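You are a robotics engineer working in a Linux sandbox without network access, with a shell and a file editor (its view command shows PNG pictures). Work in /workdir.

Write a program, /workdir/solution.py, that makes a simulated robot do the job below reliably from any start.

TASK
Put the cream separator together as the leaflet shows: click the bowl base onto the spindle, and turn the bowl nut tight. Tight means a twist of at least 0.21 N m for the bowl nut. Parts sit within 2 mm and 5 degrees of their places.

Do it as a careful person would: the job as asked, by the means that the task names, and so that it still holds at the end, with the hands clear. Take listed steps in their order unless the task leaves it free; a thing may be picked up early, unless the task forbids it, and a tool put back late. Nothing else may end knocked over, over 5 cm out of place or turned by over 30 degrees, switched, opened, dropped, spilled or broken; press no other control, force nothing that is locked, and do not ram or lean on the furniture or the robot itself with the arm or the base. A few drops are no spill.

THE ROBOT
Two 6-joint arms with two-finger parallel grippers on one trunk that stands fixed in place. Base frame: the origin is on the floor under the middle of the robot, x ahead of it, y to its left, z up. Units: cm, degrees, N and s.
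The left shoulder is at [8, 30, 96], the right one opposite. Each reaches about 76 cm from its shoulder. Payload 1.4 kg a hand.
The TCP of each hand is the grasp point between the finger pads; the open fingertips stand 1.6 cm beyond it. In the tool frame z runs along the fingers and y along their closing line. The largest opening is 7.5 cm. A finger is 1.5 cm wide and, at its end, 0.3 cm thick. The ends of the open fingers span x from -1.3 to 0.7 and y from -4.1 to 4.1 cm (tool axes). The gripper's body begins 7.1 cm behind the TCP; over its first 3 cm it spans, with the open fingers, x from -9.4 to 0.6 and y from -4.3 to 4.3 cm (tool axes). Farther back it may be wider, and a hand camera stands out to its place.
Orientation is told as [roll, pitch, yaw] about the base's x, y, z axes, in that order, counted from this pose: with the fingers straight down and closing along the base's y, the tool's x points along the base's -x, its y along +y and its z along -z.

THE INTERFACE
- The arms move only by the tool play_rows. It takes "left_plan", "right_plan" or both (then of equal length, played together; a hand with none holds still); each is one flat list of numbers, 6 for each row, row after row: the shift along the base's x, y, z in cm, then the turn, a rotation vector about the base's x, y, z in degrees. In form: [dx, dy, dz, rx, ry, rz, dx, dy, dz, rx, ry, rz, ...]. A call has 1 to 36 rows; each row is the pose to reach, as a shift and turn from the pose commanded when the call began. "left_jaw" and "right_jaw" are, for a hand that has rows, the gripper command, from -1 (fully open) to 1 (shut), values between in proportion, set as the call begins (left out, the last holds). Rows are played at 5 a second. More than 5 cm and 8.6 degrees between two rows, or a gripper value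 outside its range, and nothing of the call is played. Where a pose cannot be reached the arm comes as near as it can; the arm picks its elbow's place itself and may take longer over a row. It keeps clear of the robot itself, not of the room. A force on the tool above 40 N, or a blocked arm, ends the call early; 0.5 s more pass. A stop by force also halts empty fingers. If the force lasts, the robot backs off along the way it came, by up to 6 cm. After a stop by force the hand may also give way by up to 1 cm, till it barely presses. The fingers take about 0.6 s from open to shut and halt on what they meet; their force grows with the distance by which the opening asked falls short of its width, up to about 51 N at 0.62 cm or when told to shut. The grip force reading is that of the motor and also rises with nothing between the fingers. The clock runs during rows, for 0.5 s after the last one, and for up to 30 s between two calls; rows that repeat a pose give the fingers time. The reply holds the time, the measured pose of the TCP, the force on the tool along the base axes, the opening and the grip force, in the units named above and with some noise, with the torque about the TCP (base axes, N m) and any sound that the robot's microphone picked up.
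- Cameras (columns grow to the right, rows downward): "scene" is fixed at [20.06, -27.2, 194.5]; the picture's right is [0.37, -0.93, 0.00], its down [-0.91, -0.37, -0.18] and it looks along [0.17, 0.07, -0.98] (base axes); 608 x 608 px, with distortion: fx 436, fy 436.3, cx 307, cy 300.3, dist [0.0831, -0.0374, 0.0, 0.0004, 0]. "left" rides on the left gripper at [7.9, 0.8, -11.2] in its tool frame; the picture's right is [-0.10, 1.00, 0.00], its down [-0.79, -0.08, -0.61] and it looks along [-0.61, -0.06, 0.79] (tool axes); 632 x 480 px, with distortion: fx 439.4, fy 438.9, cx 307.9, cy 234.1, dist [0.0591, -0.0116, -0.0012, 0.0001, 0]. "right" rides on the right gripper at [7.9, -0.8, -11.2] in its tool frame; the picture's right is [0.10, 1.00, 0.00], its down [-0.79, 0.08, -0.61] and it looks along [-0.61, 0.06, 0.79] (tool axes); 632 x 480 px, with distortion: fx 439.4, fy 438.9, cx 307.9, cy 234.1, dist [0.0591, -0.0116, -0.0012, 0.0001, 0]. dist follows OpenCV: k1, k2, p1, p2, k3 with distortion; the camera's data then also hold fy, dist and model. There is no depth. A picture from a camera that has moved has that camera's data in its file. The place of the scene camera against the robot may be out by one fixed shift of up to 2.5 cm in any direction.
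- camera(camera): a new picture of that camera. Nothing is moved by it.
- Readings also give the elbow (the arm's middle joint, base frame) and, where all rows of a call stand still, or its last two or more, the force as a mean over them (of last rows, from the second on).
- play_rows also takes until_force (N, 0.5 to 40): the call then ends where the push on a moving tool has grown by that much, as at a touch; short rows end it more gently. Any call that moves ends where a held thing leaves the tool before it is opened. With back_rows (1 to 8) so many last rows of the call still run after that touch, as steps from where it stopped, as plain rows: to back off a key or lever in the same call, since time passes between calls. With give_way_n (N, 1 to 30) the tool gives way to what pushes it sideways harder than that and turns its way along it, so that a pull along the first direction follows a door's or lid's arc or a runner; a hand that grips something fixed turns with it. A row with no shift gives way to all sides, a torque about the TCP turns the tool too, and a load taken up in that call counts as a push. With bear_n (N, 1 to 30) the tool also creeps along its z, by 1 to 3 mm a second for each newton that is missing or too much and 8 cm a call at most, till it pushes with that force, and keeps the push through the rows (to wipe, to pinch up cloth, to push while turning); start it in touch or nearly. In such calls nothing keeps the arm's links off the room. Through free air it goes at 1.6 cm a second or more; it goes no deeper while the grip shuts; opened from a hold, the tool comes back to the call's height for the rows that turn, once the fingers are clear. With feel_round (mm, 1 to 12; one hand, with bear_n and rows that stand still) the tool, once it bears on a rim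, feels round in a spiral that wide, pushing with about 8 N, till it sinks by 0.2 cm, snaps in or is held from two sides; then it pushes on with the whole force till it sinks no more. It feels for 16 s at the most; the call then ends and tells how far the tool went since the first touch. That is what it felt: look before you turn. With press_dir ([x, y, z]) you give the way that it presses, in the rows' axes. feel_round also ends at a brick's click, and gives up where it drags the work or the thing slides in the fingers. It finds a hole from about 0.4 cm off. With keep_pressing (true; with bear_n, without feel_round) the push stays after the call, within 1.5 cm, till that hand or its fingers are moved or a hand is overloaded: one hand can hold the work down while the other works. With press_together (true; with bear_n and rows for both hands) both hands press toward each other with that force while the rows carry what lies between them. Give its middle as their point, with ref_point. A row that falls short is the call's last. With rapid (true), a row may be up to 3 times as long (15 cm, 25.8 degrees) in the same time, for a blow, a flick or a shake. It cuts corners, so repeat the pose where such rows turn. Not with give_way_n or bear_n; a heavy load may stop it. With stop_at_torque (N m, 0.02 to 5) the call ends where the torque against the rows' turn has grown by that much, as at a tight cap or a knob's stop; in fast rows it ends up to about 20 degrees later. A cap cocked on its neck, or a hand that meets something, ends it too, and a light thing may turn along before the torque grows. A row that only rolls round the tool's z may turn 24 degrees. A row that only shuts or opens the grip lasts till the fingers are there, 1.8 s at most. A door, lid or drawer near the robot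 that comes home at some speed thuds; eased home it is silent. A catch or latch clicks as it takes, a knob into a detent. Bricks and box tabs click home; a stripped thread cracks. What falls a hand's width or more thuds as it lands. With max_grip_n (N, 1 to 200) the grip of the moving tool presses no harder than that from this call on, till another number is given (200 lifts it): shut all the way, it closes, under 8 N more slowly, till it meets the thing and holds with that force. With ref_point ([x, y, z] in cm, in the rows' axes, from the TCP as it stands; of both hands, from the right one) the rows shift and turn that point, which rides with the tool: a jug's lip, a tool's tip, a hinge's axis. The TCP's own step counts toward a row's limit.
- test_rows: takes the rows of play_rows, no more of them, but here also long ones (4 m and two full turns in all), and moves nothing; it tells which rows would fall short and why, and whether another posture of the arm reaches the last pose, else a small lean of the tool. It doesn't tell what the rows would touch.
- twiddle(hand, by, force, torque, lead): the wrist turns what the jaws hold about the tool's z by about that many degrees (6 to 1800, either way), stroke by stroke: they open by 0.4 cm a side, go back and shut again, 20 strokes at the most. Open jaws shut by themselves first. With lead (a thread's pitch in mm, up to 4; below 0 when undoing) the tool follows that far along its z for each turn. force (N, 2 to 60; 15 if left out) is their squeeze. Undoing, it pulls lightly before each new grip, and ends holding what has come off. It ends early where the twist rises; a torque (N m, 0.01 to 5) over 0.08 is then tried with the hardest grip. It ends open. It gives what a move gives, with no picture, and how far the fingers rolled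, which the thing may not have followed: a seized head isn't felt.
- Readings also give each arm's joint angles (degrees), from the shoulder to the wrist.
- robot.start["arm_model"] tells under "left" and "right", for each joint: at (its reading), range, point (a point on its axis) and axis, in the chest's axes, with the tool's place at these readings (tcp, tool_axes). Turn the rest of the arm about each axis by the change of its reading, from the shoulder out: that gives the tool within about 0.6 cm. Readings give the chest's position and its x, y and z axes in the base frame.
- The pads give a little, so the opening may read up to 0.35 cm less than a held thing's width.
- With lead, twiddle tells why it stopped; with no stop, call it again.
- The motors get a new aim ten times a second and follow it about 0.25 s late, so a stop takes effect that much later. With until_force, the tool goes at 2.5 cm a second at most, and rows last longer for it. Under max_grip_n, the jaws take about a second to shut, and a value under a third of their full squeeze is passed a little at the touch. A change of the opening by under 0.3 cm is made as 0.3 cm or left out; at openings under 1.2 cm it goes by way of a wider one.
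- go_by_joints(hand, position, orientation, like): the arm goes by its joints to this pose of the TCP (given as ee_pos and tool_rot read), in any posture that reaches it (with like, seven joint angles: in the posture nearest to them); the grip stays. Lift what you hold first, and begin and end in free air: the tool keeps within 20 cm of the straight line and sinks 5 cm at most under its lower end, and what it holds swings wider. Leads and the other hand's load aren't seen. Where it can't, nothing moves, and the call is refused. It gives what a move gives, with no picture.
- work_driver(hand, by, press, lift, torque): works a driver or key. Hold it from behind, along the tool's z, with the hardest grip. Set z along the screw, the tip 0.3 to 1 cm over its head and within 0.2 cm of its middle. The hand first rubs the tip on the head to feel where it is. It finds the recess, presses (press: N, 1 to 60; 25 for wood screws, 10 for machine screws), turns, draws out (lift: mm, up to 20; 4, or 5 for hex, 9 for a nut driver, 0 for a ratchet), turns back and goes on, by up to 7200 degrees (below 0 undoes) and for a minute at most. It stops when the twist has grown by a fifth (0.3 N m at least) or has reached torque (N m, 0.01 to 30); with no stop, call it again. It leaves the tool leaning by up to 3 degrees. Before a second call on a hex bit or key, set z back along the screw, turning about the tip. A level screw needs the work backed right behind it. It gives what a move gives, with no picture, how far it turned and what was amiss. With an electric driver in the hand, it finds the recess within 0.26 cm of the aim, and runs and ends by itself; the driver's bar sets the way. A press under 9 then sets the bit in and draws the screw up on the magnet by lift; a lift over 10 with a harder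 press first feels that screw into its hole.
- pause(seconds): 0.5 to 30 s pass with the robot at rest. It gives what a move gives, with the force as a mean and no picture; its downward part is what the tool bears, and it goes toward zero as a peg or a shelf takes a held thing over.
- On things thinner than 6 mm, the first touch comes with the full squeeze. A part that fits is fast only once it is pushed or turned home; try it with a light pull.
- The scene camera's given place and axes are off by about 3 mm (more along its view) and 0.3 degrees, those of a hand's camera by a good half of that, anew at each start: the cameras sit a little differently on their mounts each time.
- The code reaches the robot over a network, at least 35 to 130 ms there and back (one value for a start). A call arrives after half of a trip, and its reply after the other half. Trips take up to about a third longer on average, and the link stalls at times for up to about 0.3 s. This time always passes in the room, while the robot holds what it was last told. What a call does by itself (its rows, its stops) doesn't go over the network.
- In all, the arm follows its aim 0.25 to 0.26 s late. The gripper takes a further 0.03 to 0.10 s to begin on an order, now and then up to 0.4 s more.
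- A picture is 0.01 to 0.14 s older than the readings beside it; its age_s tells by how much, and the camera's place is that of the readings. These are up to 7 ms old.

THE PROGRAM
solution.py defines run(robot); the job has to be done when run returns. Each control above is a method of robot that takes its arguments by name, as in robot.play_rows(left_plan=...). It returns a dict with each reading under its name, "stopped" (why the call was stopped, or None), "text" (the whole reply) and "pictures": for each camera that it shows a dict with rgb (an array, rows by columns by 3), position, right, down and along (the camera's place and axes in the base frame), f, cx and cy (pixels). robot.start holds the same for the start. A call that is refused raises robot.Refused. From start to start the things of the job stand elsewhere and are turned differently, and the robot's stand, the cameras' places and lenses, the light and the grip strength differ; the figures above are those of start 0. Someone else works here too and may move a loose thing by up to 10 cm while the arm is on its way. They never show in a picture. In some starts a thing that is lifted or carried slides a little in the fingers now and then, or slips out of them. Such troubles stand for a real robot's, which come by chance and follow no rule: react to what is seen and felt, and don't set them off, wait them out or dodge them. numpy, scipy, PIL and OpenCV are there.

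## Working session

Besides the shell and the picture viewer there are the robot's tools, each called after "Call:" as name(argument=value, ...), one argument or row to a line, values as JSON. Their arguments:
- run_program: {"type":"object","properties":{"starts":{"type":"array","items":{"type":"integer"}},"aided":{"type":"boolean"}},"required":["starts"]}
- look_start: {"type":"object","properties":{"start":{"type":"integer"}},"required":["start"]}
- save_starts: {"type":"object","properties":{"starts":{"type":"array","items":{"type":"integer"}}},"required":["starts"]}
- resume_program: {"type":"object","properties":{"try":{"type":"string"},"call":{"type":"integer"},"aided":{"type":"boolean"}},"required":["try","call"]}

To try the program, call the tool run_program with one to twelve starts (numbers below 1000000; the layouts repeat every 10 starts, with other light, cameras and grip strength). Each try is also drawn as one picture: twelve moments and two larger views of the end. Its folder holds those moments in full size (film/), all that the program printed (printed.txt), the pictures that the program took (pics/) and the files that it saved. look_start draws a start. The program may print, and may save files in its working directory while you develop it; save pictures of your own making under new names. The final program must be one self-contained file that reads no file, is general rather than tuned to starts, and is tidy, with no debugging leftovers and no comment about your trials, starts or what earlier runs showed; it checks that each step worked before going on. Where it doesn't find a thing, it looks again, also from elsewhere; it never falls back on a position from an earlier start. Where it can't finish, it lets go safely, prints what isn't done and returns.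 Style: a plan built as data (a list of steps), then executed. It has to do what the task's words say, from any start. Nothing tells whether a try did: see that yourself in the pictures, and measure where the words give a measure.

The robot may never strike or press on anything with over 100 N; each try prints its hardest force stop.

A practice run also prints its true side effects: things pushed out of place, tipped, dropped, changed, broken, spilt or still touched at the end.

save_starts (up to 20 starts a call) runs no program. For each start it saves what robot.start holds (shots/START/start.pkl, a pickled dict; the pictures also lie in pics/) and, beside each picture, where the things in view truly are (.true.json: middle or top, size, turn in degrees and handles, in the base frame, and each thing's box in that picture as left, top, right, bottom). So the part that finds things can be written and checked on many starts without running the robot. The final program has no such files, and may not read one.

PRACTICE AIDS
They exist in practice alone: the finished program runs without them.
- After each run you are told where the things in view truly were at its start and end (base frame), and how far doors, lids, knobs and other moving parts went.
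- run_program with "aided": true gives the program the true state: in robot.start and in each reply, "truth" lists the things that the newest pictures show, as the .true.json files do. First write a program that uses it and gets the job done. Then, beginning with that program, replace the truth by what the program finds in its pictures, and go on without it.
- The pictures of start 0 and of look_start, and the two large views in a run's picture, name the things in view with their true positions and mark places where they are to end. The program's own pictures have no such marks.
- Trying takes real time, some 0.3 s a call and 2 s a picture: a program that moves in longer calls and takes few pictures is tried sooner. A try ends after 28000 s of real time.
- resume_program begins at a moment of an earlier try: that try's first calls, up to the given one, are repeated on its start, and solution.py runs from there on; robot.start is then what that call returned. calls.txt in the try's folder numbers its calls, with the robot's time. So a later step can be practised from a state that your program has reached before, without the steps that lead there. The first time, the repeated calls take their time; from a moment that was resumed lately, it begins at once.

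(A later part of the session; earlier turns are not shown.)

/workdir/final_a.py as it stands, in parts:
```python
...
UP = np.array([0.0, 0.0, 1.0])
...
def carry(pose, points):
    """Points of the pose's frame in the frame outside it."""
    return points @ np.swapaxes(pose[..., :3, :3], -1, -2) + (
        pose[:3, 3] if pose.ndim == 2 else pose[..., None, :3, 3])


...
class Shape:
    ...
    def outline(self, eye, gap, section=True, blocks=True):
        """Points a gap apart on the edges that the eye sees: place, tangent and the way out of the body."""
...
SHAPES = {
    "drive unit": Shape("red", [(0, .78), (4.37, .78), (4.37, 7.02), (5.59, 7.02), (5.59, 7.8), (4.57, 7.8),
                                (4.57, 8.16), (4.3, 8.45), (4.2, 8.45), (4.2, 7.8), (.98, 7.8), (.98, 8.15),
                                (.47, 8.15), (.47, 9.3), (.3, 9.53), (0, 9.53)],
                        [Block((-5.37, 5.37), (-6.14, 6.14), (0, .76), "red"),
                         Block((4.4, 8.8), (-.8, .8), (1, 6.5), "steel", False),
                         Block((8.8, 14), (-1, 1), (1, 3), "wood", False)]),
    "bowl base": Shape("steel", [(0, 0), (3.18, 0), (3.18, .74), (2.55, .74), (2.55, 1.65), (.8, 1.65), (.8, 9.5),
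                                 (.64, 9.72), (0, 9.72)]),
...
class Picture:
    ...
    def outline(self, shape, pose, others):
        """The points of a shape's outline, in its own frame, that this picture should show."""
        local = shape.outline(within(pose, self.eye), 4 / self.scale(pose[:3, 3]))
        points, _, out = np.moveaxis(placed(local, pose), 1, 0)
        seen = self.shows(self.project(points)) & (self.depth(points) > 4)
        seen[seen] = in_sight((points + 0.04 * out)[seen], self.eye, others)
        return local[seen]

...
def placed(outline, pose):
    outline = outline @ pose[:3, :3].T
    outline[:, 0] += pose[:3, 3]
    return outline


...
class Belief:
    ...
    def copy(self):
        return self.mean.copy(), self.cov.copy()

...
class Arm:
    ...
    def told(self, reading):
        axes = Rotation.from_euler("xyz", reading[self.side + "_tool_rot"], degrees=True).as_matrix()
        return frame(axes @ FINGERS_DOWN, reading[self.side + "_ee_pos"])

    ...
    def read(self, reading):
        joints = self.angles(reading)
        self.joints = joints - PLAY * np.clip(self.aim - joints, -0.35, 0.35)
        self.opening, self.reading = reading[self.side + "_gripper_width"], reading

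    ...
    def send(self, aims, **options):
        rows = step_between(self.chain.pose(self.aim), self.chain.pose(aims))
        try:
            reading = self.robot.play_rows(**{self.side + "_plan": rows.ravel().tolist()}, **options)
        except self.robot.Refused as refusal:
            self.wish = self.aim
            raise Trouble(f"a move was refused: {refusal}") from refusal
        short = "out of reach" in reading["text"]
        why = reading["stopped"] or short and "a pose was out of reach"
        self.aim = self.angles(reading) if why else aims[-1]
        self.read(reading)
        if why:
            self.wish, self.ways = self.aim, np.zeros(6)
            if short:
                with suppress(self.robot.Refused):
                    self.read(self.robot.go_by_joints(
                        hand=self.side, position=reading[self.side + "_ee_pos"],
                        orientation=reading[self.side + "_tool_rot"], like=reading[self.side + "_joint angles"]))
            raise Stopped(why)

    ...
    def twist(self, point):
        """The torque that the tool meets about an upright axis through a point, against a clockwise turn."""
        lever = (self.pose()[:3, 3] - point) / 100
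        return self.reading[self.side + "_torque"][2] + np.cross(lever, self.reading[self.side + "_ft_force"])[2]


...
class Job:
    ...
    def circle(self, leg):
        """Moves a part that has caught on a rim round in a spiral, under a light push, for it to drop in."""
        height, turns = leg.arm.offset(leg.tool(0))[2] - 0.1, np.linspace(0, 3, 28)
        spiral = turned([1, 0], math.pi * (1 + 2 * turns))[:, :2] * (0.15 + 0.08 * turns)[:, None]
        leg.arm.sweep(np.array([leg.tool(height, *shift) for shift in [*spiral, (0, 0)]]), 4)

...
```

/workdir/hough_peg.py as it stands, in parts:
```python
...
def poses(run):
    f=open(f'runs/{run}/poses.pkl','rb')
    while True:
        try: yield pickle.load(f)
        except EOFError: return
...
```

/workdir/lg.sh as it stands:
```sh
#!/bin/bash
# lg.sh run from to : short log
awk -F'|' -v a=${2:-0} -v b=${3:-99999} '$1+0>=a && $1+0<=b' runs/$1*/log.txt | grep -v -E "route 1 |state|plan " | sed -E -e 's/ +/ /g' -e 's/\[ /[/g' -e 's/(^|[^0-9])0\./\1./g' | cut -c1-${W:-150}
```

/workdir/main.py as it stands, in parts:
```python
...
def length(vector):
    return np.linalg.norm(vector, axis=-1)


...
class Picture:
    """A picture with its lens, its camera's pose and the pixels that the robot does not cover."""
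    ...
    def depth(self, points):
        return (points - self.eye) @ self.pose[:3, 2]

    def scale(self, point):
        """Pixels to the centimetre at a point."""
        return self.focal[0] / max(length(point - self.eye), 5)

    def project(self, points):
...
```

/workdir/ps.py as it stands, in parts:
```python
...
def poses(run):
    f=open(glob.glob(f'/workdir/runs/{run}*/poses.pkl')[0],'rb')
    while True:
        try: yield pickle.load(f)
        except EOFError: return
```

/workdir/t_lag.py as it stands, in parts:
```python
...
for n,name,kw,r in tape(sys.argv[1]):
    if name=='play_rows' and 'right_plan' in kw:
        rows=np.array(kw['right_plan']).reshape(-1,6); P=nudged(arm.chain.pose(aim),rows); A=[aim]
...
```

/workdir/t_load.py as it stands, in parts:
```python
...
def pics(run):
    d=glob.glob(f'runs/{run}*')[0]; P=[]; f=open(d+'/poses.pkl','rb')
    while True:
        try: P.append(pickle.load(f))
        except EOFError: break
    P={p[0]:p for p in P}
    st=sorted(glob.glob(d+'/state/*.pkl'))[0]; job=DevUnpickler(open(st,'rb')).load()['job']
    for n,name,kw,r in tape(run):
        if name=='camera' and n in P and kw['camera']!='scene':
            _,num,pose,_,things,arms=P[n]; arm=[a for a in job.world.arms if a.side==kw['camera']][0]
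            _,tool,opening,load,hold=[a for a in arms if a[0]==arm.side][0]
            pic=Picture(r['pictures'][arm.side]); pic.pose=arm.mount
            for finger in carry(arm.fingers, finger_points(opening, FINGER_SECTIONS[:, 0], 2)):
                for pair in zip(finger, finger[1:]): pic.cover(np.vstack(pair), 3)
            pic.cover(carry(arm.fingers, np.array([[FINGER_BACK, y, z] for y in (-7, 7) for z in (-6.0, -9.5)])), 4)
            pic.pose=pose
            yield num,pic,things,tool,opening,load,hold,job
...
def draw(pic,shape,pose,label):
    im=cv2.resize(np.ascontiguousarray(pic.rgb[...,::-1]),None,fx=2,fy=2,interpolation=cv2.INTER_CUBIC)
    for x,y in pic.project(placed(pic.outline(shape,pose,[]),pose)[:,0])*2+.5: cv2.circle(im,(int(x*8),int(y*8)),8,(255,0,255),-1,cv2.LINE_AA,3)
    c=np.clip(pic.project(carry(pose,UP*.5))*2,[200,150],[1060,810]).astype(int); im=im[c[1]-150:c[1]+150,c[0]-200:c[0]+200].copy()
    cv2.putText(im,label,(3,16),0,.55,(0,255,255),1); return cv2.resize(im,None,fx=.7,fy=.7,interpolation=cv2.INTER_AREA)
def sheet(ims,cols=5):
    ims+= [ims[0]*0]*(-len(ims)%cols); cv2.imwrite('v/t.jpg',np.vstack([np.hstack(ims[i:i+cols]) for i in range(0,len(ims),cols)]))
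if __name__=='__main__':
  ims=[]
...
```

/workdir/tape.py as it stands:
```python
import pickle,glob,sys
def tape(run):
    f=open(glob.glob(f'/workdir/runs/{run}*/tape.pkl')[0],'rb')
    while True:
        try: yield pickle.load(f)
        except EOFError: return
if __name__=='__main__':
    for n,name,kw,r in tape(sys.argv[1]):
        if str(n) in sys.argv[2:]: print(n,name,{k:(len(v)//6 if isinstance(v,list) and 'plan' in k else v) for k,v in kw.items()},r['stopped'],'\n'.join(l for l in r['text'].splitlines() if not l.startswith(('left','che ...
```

```bash
cd /workdir && cat > fz.py <<'E'
# fz.py RUN x y z [from to] [n] : crops of the run's own pictures round a point
import sys,glob,json,cv2,numpy as np,main
from main import *
def shots(run):
    d=glob.glob(f'/workdir/runs/{run}*')[0]
    for f in sorted(glob.glob(d+'/pics/*.png'),key=lambda f:int(f.split('/')[-1].split('_')[0])):
        yield int(f.split('/')[-1].split('_')[0]),f
def load(f):
    j=json.load(open(f[:-4]+'.json')); j['rgb']=cv2.imread(f)[...,::-1]; return Picture(j)
if __name__=='__main__':
    run=sys.argv[1]; c=np.array(list(map(float,sys.argv[2:5]))); a,b=map(int,sys.argv[5:7]); n=int(sys.argv[7]); ims=[]
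    for num,f in shots(run):
        if not a<=num<=b or 'scene' in f: continue
        p=load(f); px=p.project(c)
        if p.depth(c)>6 and 60<px[0]<570 and 50<px[1]<330 and length(p.eye-c)<45:
            r=int(np.clip(7*p.scale(c),60,200)); im=cv2.getRectSubPix(np.ascontiguousarray(p.rgb[...,::-1]),(2*r,2*r),tuple(map(float,px)))[::-1,::-1]
            im=cv2.resize(im,(300,300),interpolation=cv2.INTER_CUBIC); cv2.putText(im,f.split('/')[-1][:-4],(3,14),0,.5,(0,255,255),1); ims.append(im)
    ims=[ims[i] for i in np.unique(np.linspace(0,len(ims)-1,n).astype(int))]; cols=min(n,4)
    ims+=[ims[0]*0]*(-len(ims)%cols); cv2.imwrite(sys.argv[8] if len(sys.argv)>8 else 'v/t.jpg',np.vstack([np.hstack(ims[i:i+cols]) for i in range(0,len(ims),cols)]))
E
cat runs/031_start103/pics/523_left.json | head -c 600; echo
python3 fz.py 031_start103 78.8 -26.5 76.3 300 999 4 v/a1.jpg; python3 fz.py 031_start104 43 -1.4 76.8 560 999 4 v/a2.jpg; python3 fz.py 031_start109 43.3 -12.2 74.7 400 999 4 v/a3.jpg; python3 -c "
import cv2,numpy as np; cv2.imwrite('v/t.jpg',np.vstack([cv2.imread(f'v/a{i}.jpg') for i in (1,2,3)]))"
```

```text
{"position": [46.92, 33.53, 98.0], "right": [-0.0203, 0.9994, -0.031], "down": [0.6305, 0.0368, 0.7752], "along": [0.7759, -0.0038, -0.6309], "f": 439.4, "cx": 307.9, "cy": 234.1, "fy": 438.9, "dist": [0.0591, -0.0116, -0.0012, 0.0001, 0], "model": "radial", "age_s": 0.047}
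```

View /workdir/v/t.jpg

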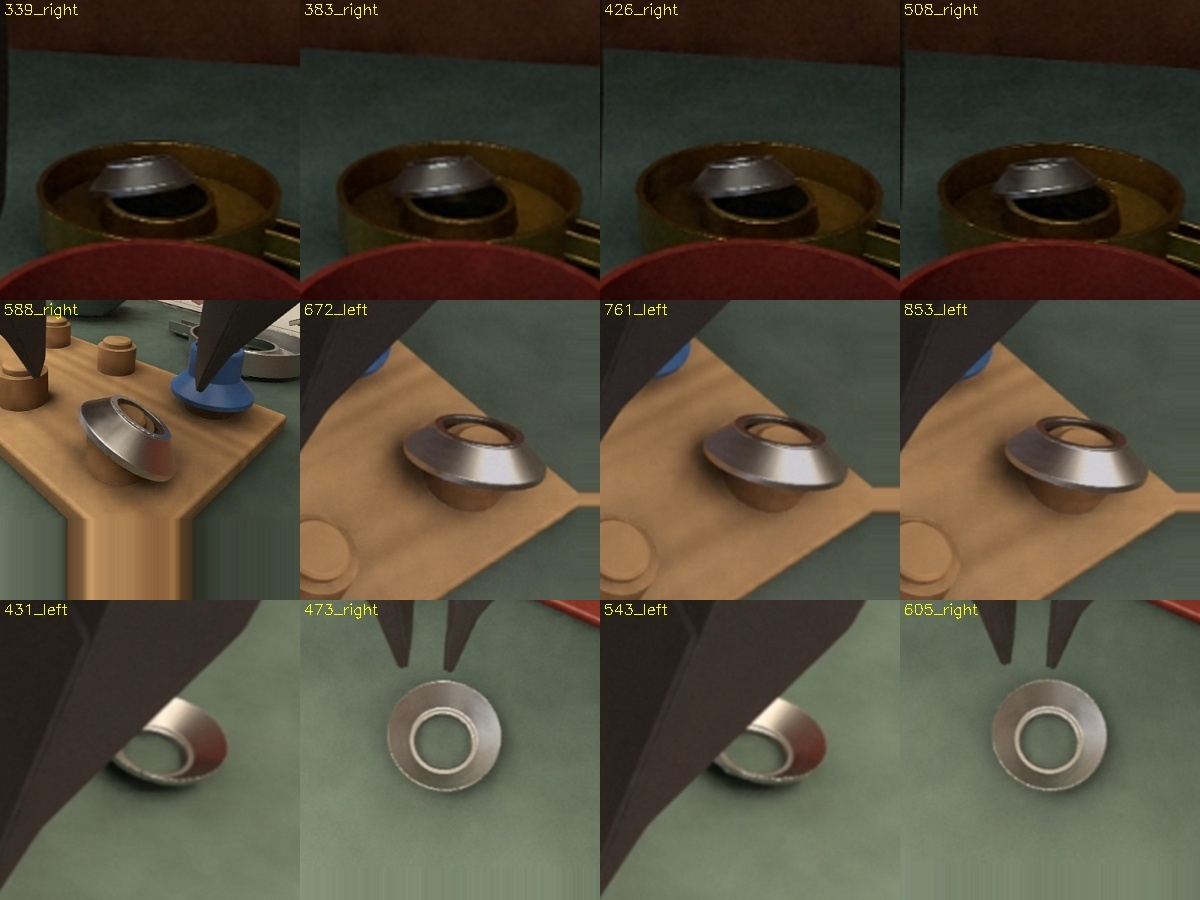

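View /workdir/runs/031_start105/film/11_2175s.png

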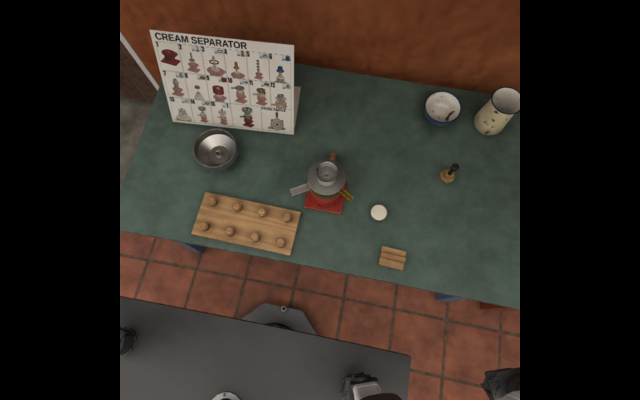

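```bash
cd /workdir && ls runs/031_start107/pics | grep png | sort -n | awk -F_ '$1<330' | tr '\n' ' ' | sed 's/.png//g; s/_right/r/g; s/_left/l/g' | cut -c1-700; python3 fz.py 031_start107 58.5 -13 83.5 75 200 16
```

```text
000l 000r 000_scene 004_scene 007l 009l 012l 014l 017l 022r 024r 027r 029r 032r 037r 044r 049r 053r 055r 060r 067r 069r 075r 080r 086r 089r 091r 094r 103r 106r 116r 122r 131r 136r 140r 145r 149r 158r 168r 172r 174r 182r 187r 199r 205r 209r 218r 220r 224r 226r 231r 241r 246r 263r 272r 281r 287r 291r 294r 298r 307r 314r 
```

View /workdir/v/t.jpg

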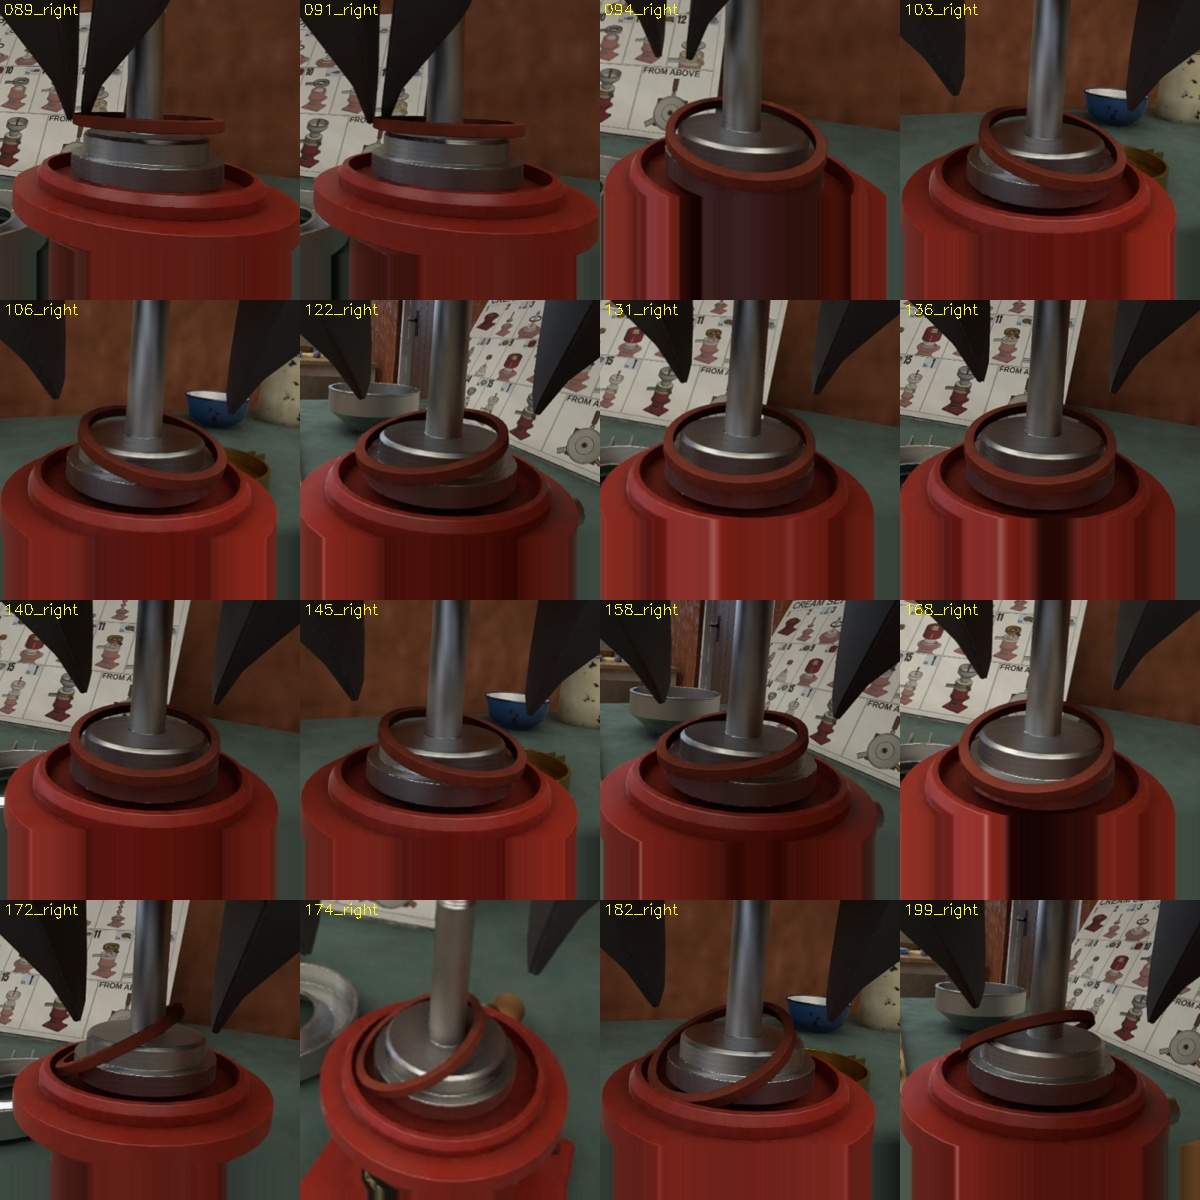

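```bash
cd /workdir && cat seals.py | head -20; python3 seals.py 2>&1 | tail -42 | cut -c1-210
```

```text
import sys,re,glob
for d in sorted(sum([glob.glob(f'runs/{a}*/log.txt') for a in sys.argv[1:]],[])):
    on=False; out=[]
    for l in open(d):
        if 'LEG bowl seal' in l: on=True
        elif 'LEG' in l: on=False
        if not on: continue
        p=l.split()[0].split('|')[1]
        m=re.search(r'left \[.*?\] ([\d.]+) \[(.*?)\]',l)
        if m: v=list(map(float,m[2].split())); out.append('%s s%s xy%.2f z%.2f t%.0f'%(p,m[1][1:],(v[0]**2+v[1]**2)**.5,v[2],(v[3]**2+v[4]**2)**.5))
        if 'squeezed' in l: out.append('SQ'+l.split()[-1])
        m=re.search(r'lowered \[(.*?)\]',l)
        if m: out.append('lo '+' '.join(m[1].split()[:2]))
    if out: print(d[5:].split('/')[0][-3:],' | '.join(out))
```

```bash
cd /workdir && python3 seals.py 023 024 025 026 027 028 2>&1 | cut -c1-200; python3 fz.py 031_start107 58.5 -13 83.5 89 140 8 >/dev/null; python3 - <<'E'
import cv2,numpy as np
from fz import *
ims=[]
for n in (91,103,122,136):
    f=f'runs/031_start107/pics/{n:03d}_right.png'; im=cv2.imread(f)[::-1,::-1]
    p=load(f); x,y=p.project(np.array([58.5,-13,83.5])); x,y=631-x,479-y
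    ims.append(cv2.resize(cv2.getRectSubPix(np.ascontiguousarray(im),(220,150),(float(x),float(y)-15)),None,fx=2.8,fy=2.8,interpolation=cv2.INTER_CUBIC))
cv2.imwrite('v/t.jpg',(255*(np.vstack([np.hstack(ims[:2]),np.hstack(ims[2:])])/255.)**.7).astype(np.uint8))
E
```

```text
t50 lo -0.16 -0.01 | p27 s.96 xy0.12 z0.51 t8 | SQ6.27 | SQ6.29 | p34 s.8 xy0.06 z0.10 t0
t51 lo -0.01 -0.02 | p26 s.94 xy0.04 z0.55 t0 | p28 s.91 xy0.04 z0.10 t0
t52 lo -0.03 0.03 | p25 s.7 xy0.04 z0.86 t1 | p27 s.88 xy0.03 z0.51 t8 | SQ6.32 | SQ6.32 | p33 s.83 xy0.01 z0.08 t0
t53 lo -0. 0.04 | p26 s.94 xy0.04 z0.45 t7 | SQ6.37 | SQ6.37 | p31 s.76 xy0.02 z0.07 t0
t55 lo -0.02 0.01 | p27 s.94 xy0.04 z0.53 t8 | SQ6.39 | SQ6.35 | p32 s.9 xy0.06 z0.43 t7 | SQ6.35 | SQ6.39 | p38 s.93 xy0.06 z-0.09 t0
t56 lo -0.05 -0.05 | p25 s.72 xy0.04 z0.47 t7 | SQ6.38 | SQ6.38 | p32 s.79 xy0.02 z0.08 t0
t57 lo -0.08 -0.01 | p25 s.96 xy0.04 z0.54 t8 | SQ6.39 | SQ6.3 | p30 s.84 xy0.03 z0.07 t0
t59 lo 0.01 -0.04 | p26 s.51 xy0.05 z0.48 t1 | p30 s.84 xy0.02 z0.05 t0
t70 lo -0.06 0.01 | p26 s.6 xy0.07 z0.46 t7 | SQ6.3 | SQ6.29 | p32 s.88 xy0.10 z0.11 t0
t71 lo -0.29 -0. | p25 s.6 xy0.06 z0.25 t4 | p28 s.86 xy0.07 z0.11 t0
t72 lo -0.01 0.06 | p26 s.89 xy0.07 z0.65 t4 | p29 s.85 xy0.04 z0.07 t0
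t73 lo 0.07 -0.02 | p27 s.6 xy0.09 z0.47 t1 | p32 s.85 xy0.08 z0.10 t0
t74 lo -0.05 0.05 | p26 s.88 xy0.04 z0.47 t8 | SQ6.34 | SQ6.38 | p32 s.73 xy0.06 z0.12 t0
t75 lo -0.11 -0.06 | p27 s.6 xy0.05 z0.38 t0 | p30 s.91 xy0.01 z0.07 t0
t76 lo 0.05 -0.04 | p26 s.6 xy0.05 z0.46 t1 | p28 s.91 xy0.07 z0.08 t0
t77 lo -0. 0.03 | p29 s.96 xy0.04 z0.54 t0 | p32 s.88 xy0.03 z0.05 t0
t78 lo -0.03 0.03 | p25 s.61 xy0.07 z0.39 t0 | p28 s.87 xy0.04 z0.07 t0
t79 lo 0.08 0.01 | p25 s.9 xy0.04 z0.69 t0 | p28 s.79 xy0.07 z0.11 t1
t80 lo -0.03 -0. | p28 s.62 xy0.04 z0.39 t1 | p30 s.89 xy0.06 z0.09 t0
t81 lo -0.02 0.04 | p26 s.94 xy0.07 z0.51 t1 | p29 s.75 xy0.11 z0.11 t1
t82 lo -0.06 0.05 | p33 s.54 xy0.27 z0.35 t2 | p35 s.85 xy0.03 z0.10 t0
t83 lo -0.12 0.06 | p27 s.91 xy0.01 z0.62 t5 | SQ6.27 | SQ6.27 | p33 s.9 xy0.06 z0.01 t0
t84 lo 0.04 -0.05 | p27 s.89 xy0.03 z0.48 t8 | SQ6.38 | SQ6.31 | p34 s.91 xy0.08 z0.08 t0
t85 lo -0.08 -0.07 | p28 s.55 xy0.16 z0.49 t9 | SQ6.4 | SQ6.4 | p33 s.87 xy0.04 z0.04 t0
t86 lo -0.04 0.06 | p34 s.7 xy0.01 z0.53 t5 | SQ6.34 | SQ6.36 | p39 s.68 xy0.03 z0.11 t0
t87 lo -0.19 0.01 | p26 s.57 xy0.05 z0.51 t1 | p29 s.58 xy0.02 z0.37 t1 | SQ6.35 | SQ6.35 | p36 s.8 xy0.02 z0.08 t0
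t88 lo -0.15 -0.01 | p23 s.91 xy0.03 z0.67 t1 | p26 s.91 xy0.02 z0.07 t0
t89 lo -0.02 0.07 | p27 s.59 xy0.02 z0.39 t1 | p30 s.57 xy0.08 z0.08 t1
100 lo 0.03 0.07 | p25 s.5 xy0.14 z-0.12 t7 | p26 s.69 xy0.06 z0.59 t3 | p28 s.43 xy0.06 z0.02 t1 | p29 s.68 xy0.08 z-0.04 t1
t92 lo -0. -0.02 | p28 s.94 xy0.04 z0.48 t1 | p30 s.85 xy0.02 z0.09 t0
t93 lo -0.01 0.04 | p26 s.93 xy0.04 z0.48 t8 | SQ6.27 | SQ6.27 | p33 s.84 xy0.04 z0.06 t0
t94 lo -0.03 0.04 | p31 s.57 xy0.04 z0.34 t0 | p34 s.86 xy0.02 z0.05 t0
t97 lo 0.01 0.09 | p25 s.52 xy0.01 z0.52 t0 | p27 s.92 xy0.05 z0.09 t0
t98 lo -0.02 0.1 | p29 s.69 xy0.10 z0.50 t7 | SQ6.27 | SQ6.27 | p35 s.85 xy0.06 z0.08 t0
t99 lo -0.02 -0.03 | p31 s.94 xy0.05 z0.49 t8 | SQ6.3 | SQ6.3 | p37 s.82 xy0.05 z0.08 t0
```

View /workdir/v/t.jpg

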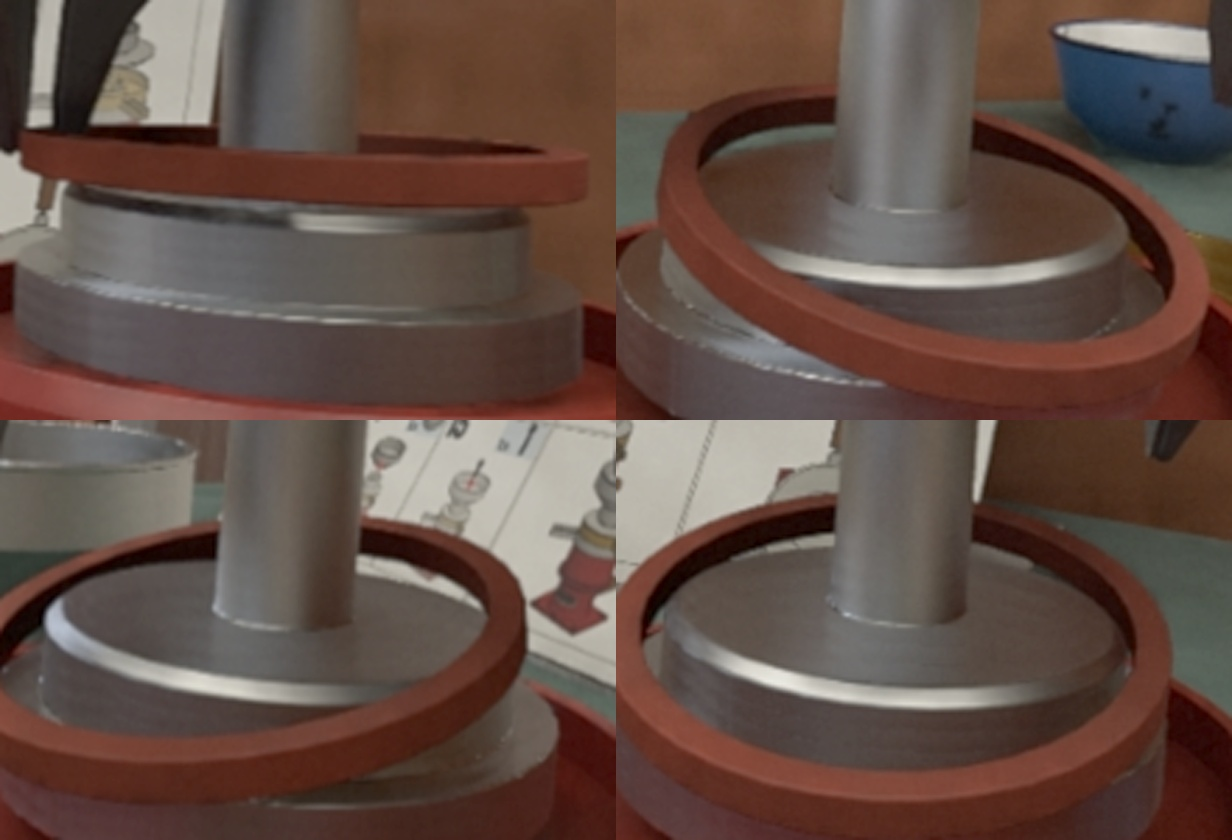

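```bash
cd /workdir && W=170 ./lg.sh 027_start100 84 112 | grep -E "left|aim|lowered|STOP|settle|HEARD" | head -20; python3 fz.py 027_start100 58.5 -13 83.5 0 0 1 2>/dev/null; python3 - <<'E'
import cv2,numpy as np
from fz import *
from tape import tape
ims=[]
T={n:(name,kw,r) for n,name,kw,r in tape('027_start100')}
for n,f in shots('027_start100'):
    if 84<=n<=112 and 'scene' not in f:
        im=cv2.imread(f)[::-1,::-1]; p=load(f); x,y=p.project(np.array([48.5,-33,83.5])); x,y=631-x,479-y
        im=cv2.resize(cv2.getRectSubPix(np.ascontiguousarray(im),(280,220),(float(x),float(y)-30)),None,fx=1.45,fy=1.45,interpolation=cv2.INTER_CUBIC); cv2.putText(im,str(n),(3,14),0,.5,(0,255,255),1); ims.append(im)
ims=ims[-6:]; ims+=[ims[0]*0]*(-len(ims)%3)
cv2.imwrite('v/t.jpg',(255*(np.vstack([np.hstack(ims[i:i+3]) for i in range(0,len(ims),3)])/255.)**.7).astype(np.uint8))
for n in range(92,112):
    name,kw,r=T[n]
    if name=='play_rows':
        h='right' if 'right_plan' in kw else 'left'; print(n,h,len(kw[h+'_plan'])//6,r[h+'_ee_pos'],r[h+'_tool_rot'],r[h+'_ft_force'],r[h+'_gripper_width'],r['stopped'])
E
```

```text
86|p28 left [-.02 .04 -.01] .43 [-.01 .06 .02 .28 -.88 -. ]
88|p29 left [-.05 .04 -. ] .68 [-.08 .02 -.04 .23 1.13 -. ]
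91|p29 settle [.13 -.06 -. ] err [-.04 -.19 .14 .19 -.3 -.18] bias [.11 -.1 -.04 -.13 .48 .24]
92|p30 aim 0 .15
93|p30 settle [.13 -.09 -.02] err [-.08 -.47 .48 -.22 -.46 -.21] bias [.11 -.1 -.04 -.13 .48 .24]
94|p30 settle [-.08 .1 -.04] err [-.26 .12 -.24 .13 -.13 -.11] bias [.05 -.48 .35 -.31 .11 .08]
95|p30 settle [-.03 .1 .02] err [-.15 .18 -.17 .1 .04 -.17] bias [-.1 -.41 .2 -.23 .04 .01]
96|p31 aim 1 .05
103|p32 settle [-.07 -.05 .06] err [.19 . .17 -.32 .24 -.03] bias [-.1 -.41 .2 -.23 .04 .01]
104|p33 aim 0 .14
105|p33 settle [-.09 -.11 .13] err [.23 .17 .07 -.28 .19 .12] bias [-.1 -.41 .2 -.23 .04 .01]
106|p33 settle [-.03 .04 -.03] err [-.04 -.06 .05 -.11 .02 -.01] bias [.08 -.27 .26 -.45 .19 .11]
107|p34 aim 1 .05
109|p35 lowered [-.01 -.02 .46] .18 [-.6, -.5, 5.1]
112|p36 lowered [. .01 .46] .25 [-1.3, -.5, 2.8]
93 right 9 [33.35, -32.59, 82.01] [-5.8, -22.8, -3.6] [-0.1, -0.2, 1.3] 4.19 None
94 right 9 [33.14, -32.45, 81.99] [-5.5, -23.0, -3.4] [0.1, -0.8, 1.3] 4.19 None
95 right 9 [33.19, -32.46, 82.04] [-5.3, -23.1, -3.6] [0.4, -0.9, 0.2] 4.19 None
97 right 10 [33.08, -32.58, 77.69] [-5.3, -23.1, -3.8] [0.1, -0.4, 1.7] 4.19 None
98 right 9 [33.03, -32.61, 77.55] [-5.3, -23.1, -3.9] [-1.9, -0.3, 1.8] 2.34 None
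99 right 4 [33.03, -32.61, 77.55] [-5.3, -23.1, -3.9] [-0.5, 1.1, 2.0] 2.27 None
100 right 10 [32.99, -32.62, 81.99] [-5.3, -23.2, -3.9] [-0.3, -0.3, -1.3] 2.27 None
102 right 18 [48.17, -34.09, 97.86] [-3.5, -21.3, 5.7] [-1.3, 0.5, -2.3] 2.27 None
103 right 8 [48.42, -32.97, 96.59] [-4.5, -22.9, 6.0] [2.4, -0.4, 0.4] 2.27 None
105 right 9 [48.46, -32.99, 96.64] [-4.6, -22.6, 6.1] [2.2, 0.3, 0.3] 2.27 None
106 right 9 [48.53, -32.85, 96.48] [-4.7, -22.5, 6.2] [2.2, -0.6, 0.3] 2.27 None
108 right 19 [48.56, -32.98, 87.95] [-4.7, -22.4, 6.1] [-0.6, -0.5, 5.1] 2.27 None
110 right 32 [48.53, -33.09, 87.96] [-4.8, -22.9, 5.7] [-2.9, 0.9, -0.1] 2.24 None
111 right 3 [48.56, -32.9, 87.94] [-4.8, -22.9, 5.9] [-1.3, -0.5, 2.8] 2.24 None
```

View /workdir/v/t.jpg

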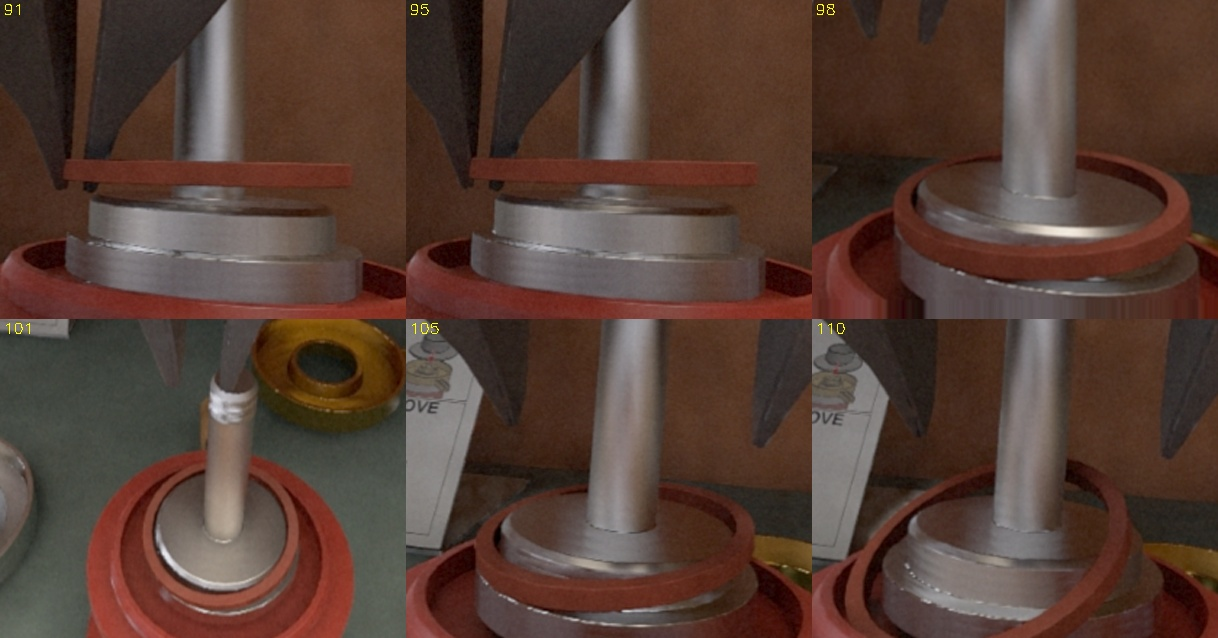

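```bash
cd /workdir && cat > t_push.py <<'E'
from t_load import *
ims=[]
for run in sys.argv[1:]:
    d=glob.glob(f'runs/{run}*')[0]; T={n:(name,kw,r) for n,name,kw,r in tape(run) if n<170 and name=='play_rows'}
    P=[];f=open(d+'/poses.pkl','rb')
    while True:
        try: P.append(pickle.load(f))
        except EOFError: break
    call={p[1]:p[0] for p in P}
    for num,pic,things,tool,opening,load,hold,job in pics(run):
        if num>45: break
        base=[p for k,p,f in things if k=='bowl base' and f]
        if base and not load and 5.4<opening<5.8 and tool[2,3]<88 and length(tool[:2,3]-base[0][:2,3])<3:
            c=call[num]; tip=carry(tool,np.array([.7,0,1.6])); off=(tip-base[0][:3,3])
            arm=job.world.arms[0]; s=''
            for k in (c+1,c+2):
                if k in T: s+=' %s'%np.round(np.array(T[k][2]['right_ee_pos'])-T[c-1][2]['right_ee_pos'],2) if c-1 in T else ''
            print(run[-3:],num,'tip y %.2f'%(off@tool[:3,1]),'z %.2f'%(tip[2]-83),'open',opening,s)
            im=draw(pic,SHAPES['bowl base'],base[0],'') ; im=cv2.resize(np.ascontiguousarray(pic.rgb[...,::-1]),None,fx=3,fy=3,interpolation=cv2.INTER_CUBIC)
            pts=np.vstack([carry(tool,np.array([[.7,sg*(opening/2+t),1.6] for sg in(1,-1) for t in (0,.28)])),placed(pic.outline(SHAPES['bowl base'],base[0],[]),base[0])[::3,0]])
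            for x,y in pic.project(pts)*3+1: cv2.circle(im,(int(x*8),int(y*8)),14,(255,0,255),-1,cv2.LINE_AA,3)
            x,y=(pic.project(tip-UP*1.2)*3).astype(int); im=cv2.getRectSubPix(im,(720,480),(float(x),float(y)))[::-1,::-1].copy(); cv2.putText(im,run[-3:]+' %d'%num,(3,24),0,.8,(0,255,255),2); ims.append(cv2.resize(im,None,fx=.85,fy=.85,interpolation=cv2.INTER_AREA))
sheet(ims[:4],2)
E
python3 t_push.py 027_start100 027_start92 027_start93 027_start94 027_start97 027_start98 026_start80 026_start87 026_start89
```

```text
100 27 tip y -0.13 z 2.89 open 5.6  [ 0.27 -0.16 -1.99] [ 0.15 -0.12 -2.41]
100 28 tip y -0.20 z 2.64 open 5.6  [-4.22  1.43 10.27]
t92 29 tip y 0.01 z 2.94 open 5.63  [ 0.17 -0.1  -2.  ] [ 0.11 -0.11 -2.41]
t92 30 tip y 0.04 z 2.25 open 5.63  [0.01 0.05 0.05] [-9.53  0.48 -2.13]
t93 31 tip y -0.04 z 2.94 open 5.57  [ 0.1  -0.1  -0.01] [ 0.08  0.1  -0.11]
t93 32 tip y 0.05 z 2.83 open 5.57  [ 0.4  -0.07 -1.65] [ 0.44  0.01 -2.36]
t93 33 tip y 0.04 z 2.23 open 5.57  [ 0.06 -0.01  0.12] [-11.75   0.66  -2.  ]
t94 32 tip y -0.04 z 3.12 open 5.64  [-0.07  0.1  -0.06] [-0.17 -0.11 -0.23]
t94 33 tip y 0.09 z 2.86 open 5.64  [ 0.18 -0.14 -1.87] [ 0.08 -0.21 -2.37]
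t94 34 tip y 0.08 z 2.33 open 5.64  [-0.01 -0.01  0.1 ] [-17.3   -6.48  -1.92]
t97 26 tip y 0.04 z 3.03 open 5.6  [ 0.21 -0.03 -1.93] [ 0.07 -0.03 -2.49]
t97 27 tip y 0.07 z 2.47 open 5.6  [0.04 0.02 0.07] [-9.09 -5.81 -2.25]
t98 33 tip y -0.11 z 2.97 open 5.56  [ 0.    0.   -0.14] [-0.01  0.1  -0.02]
t98 34 tip y 0.03 z 2.96 open 5.56  [ 0.48 -0.07 -1.73] [ 0.52  0.   -2.46]
t98 35 tip y 0.09 z 2.41 open 5.56  [ 0.03 -0.02  0.04] [-10.74  -5.15  -1.71]
t80 29 tip y -0.01 z 3.04 open 5.62  [ 0.13 -0.09 -2.05] [ 0.01 -0.1  -2.55]
t80 30 tip y -0.07 z 2.79 open 5.62  [0.02 0.03 0.02] [-15.15   0.05  -1.93]
t87 27 tip y -0.07 z 3.02 open 5.63  [0.02 0.12 0.01]
t87 28 tip y 0.03 z 3.04 open 5.63  [ 0.04 -0.2  -2.04] [ 0.11 -0.24 -2.14]
t87 29 tip y 0.05 z 2.33 open 5.63  [0.01 0.05 0.05] [ 0.31 -0.51  1.76]
t87 34 tip y 0.07 z 2.83 open 5.57  [0.21 0.07 0.1 ] [-0.06 -0.06  0.06]
t87 35 tip y 0.09 z 2.93 open 5.57  [ 0.16 -0.14 -1.99] [ 0.49  0.13 -2.42]
t87 36 tip y 0.11 z 2.23 open 5.57  [0.03 0.   0.05] [-9.17 -6.09 -1.96]
t89 28 tip y -0.05 z 3.14 open 5.61  [-0.14  0.04  0.03] [-0.06 -0.04 -0.21]
t89 29 tip y -0.00 z 2.85 open 5.61  [-0.01 -0.11 -1.96] [ 0.06  0.02 -2.37]
t89 30 tip y 0.08 z 2.20 open 5.61  [0.01 0.05 0.04] [-11.72   5.65  -2.25]
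```

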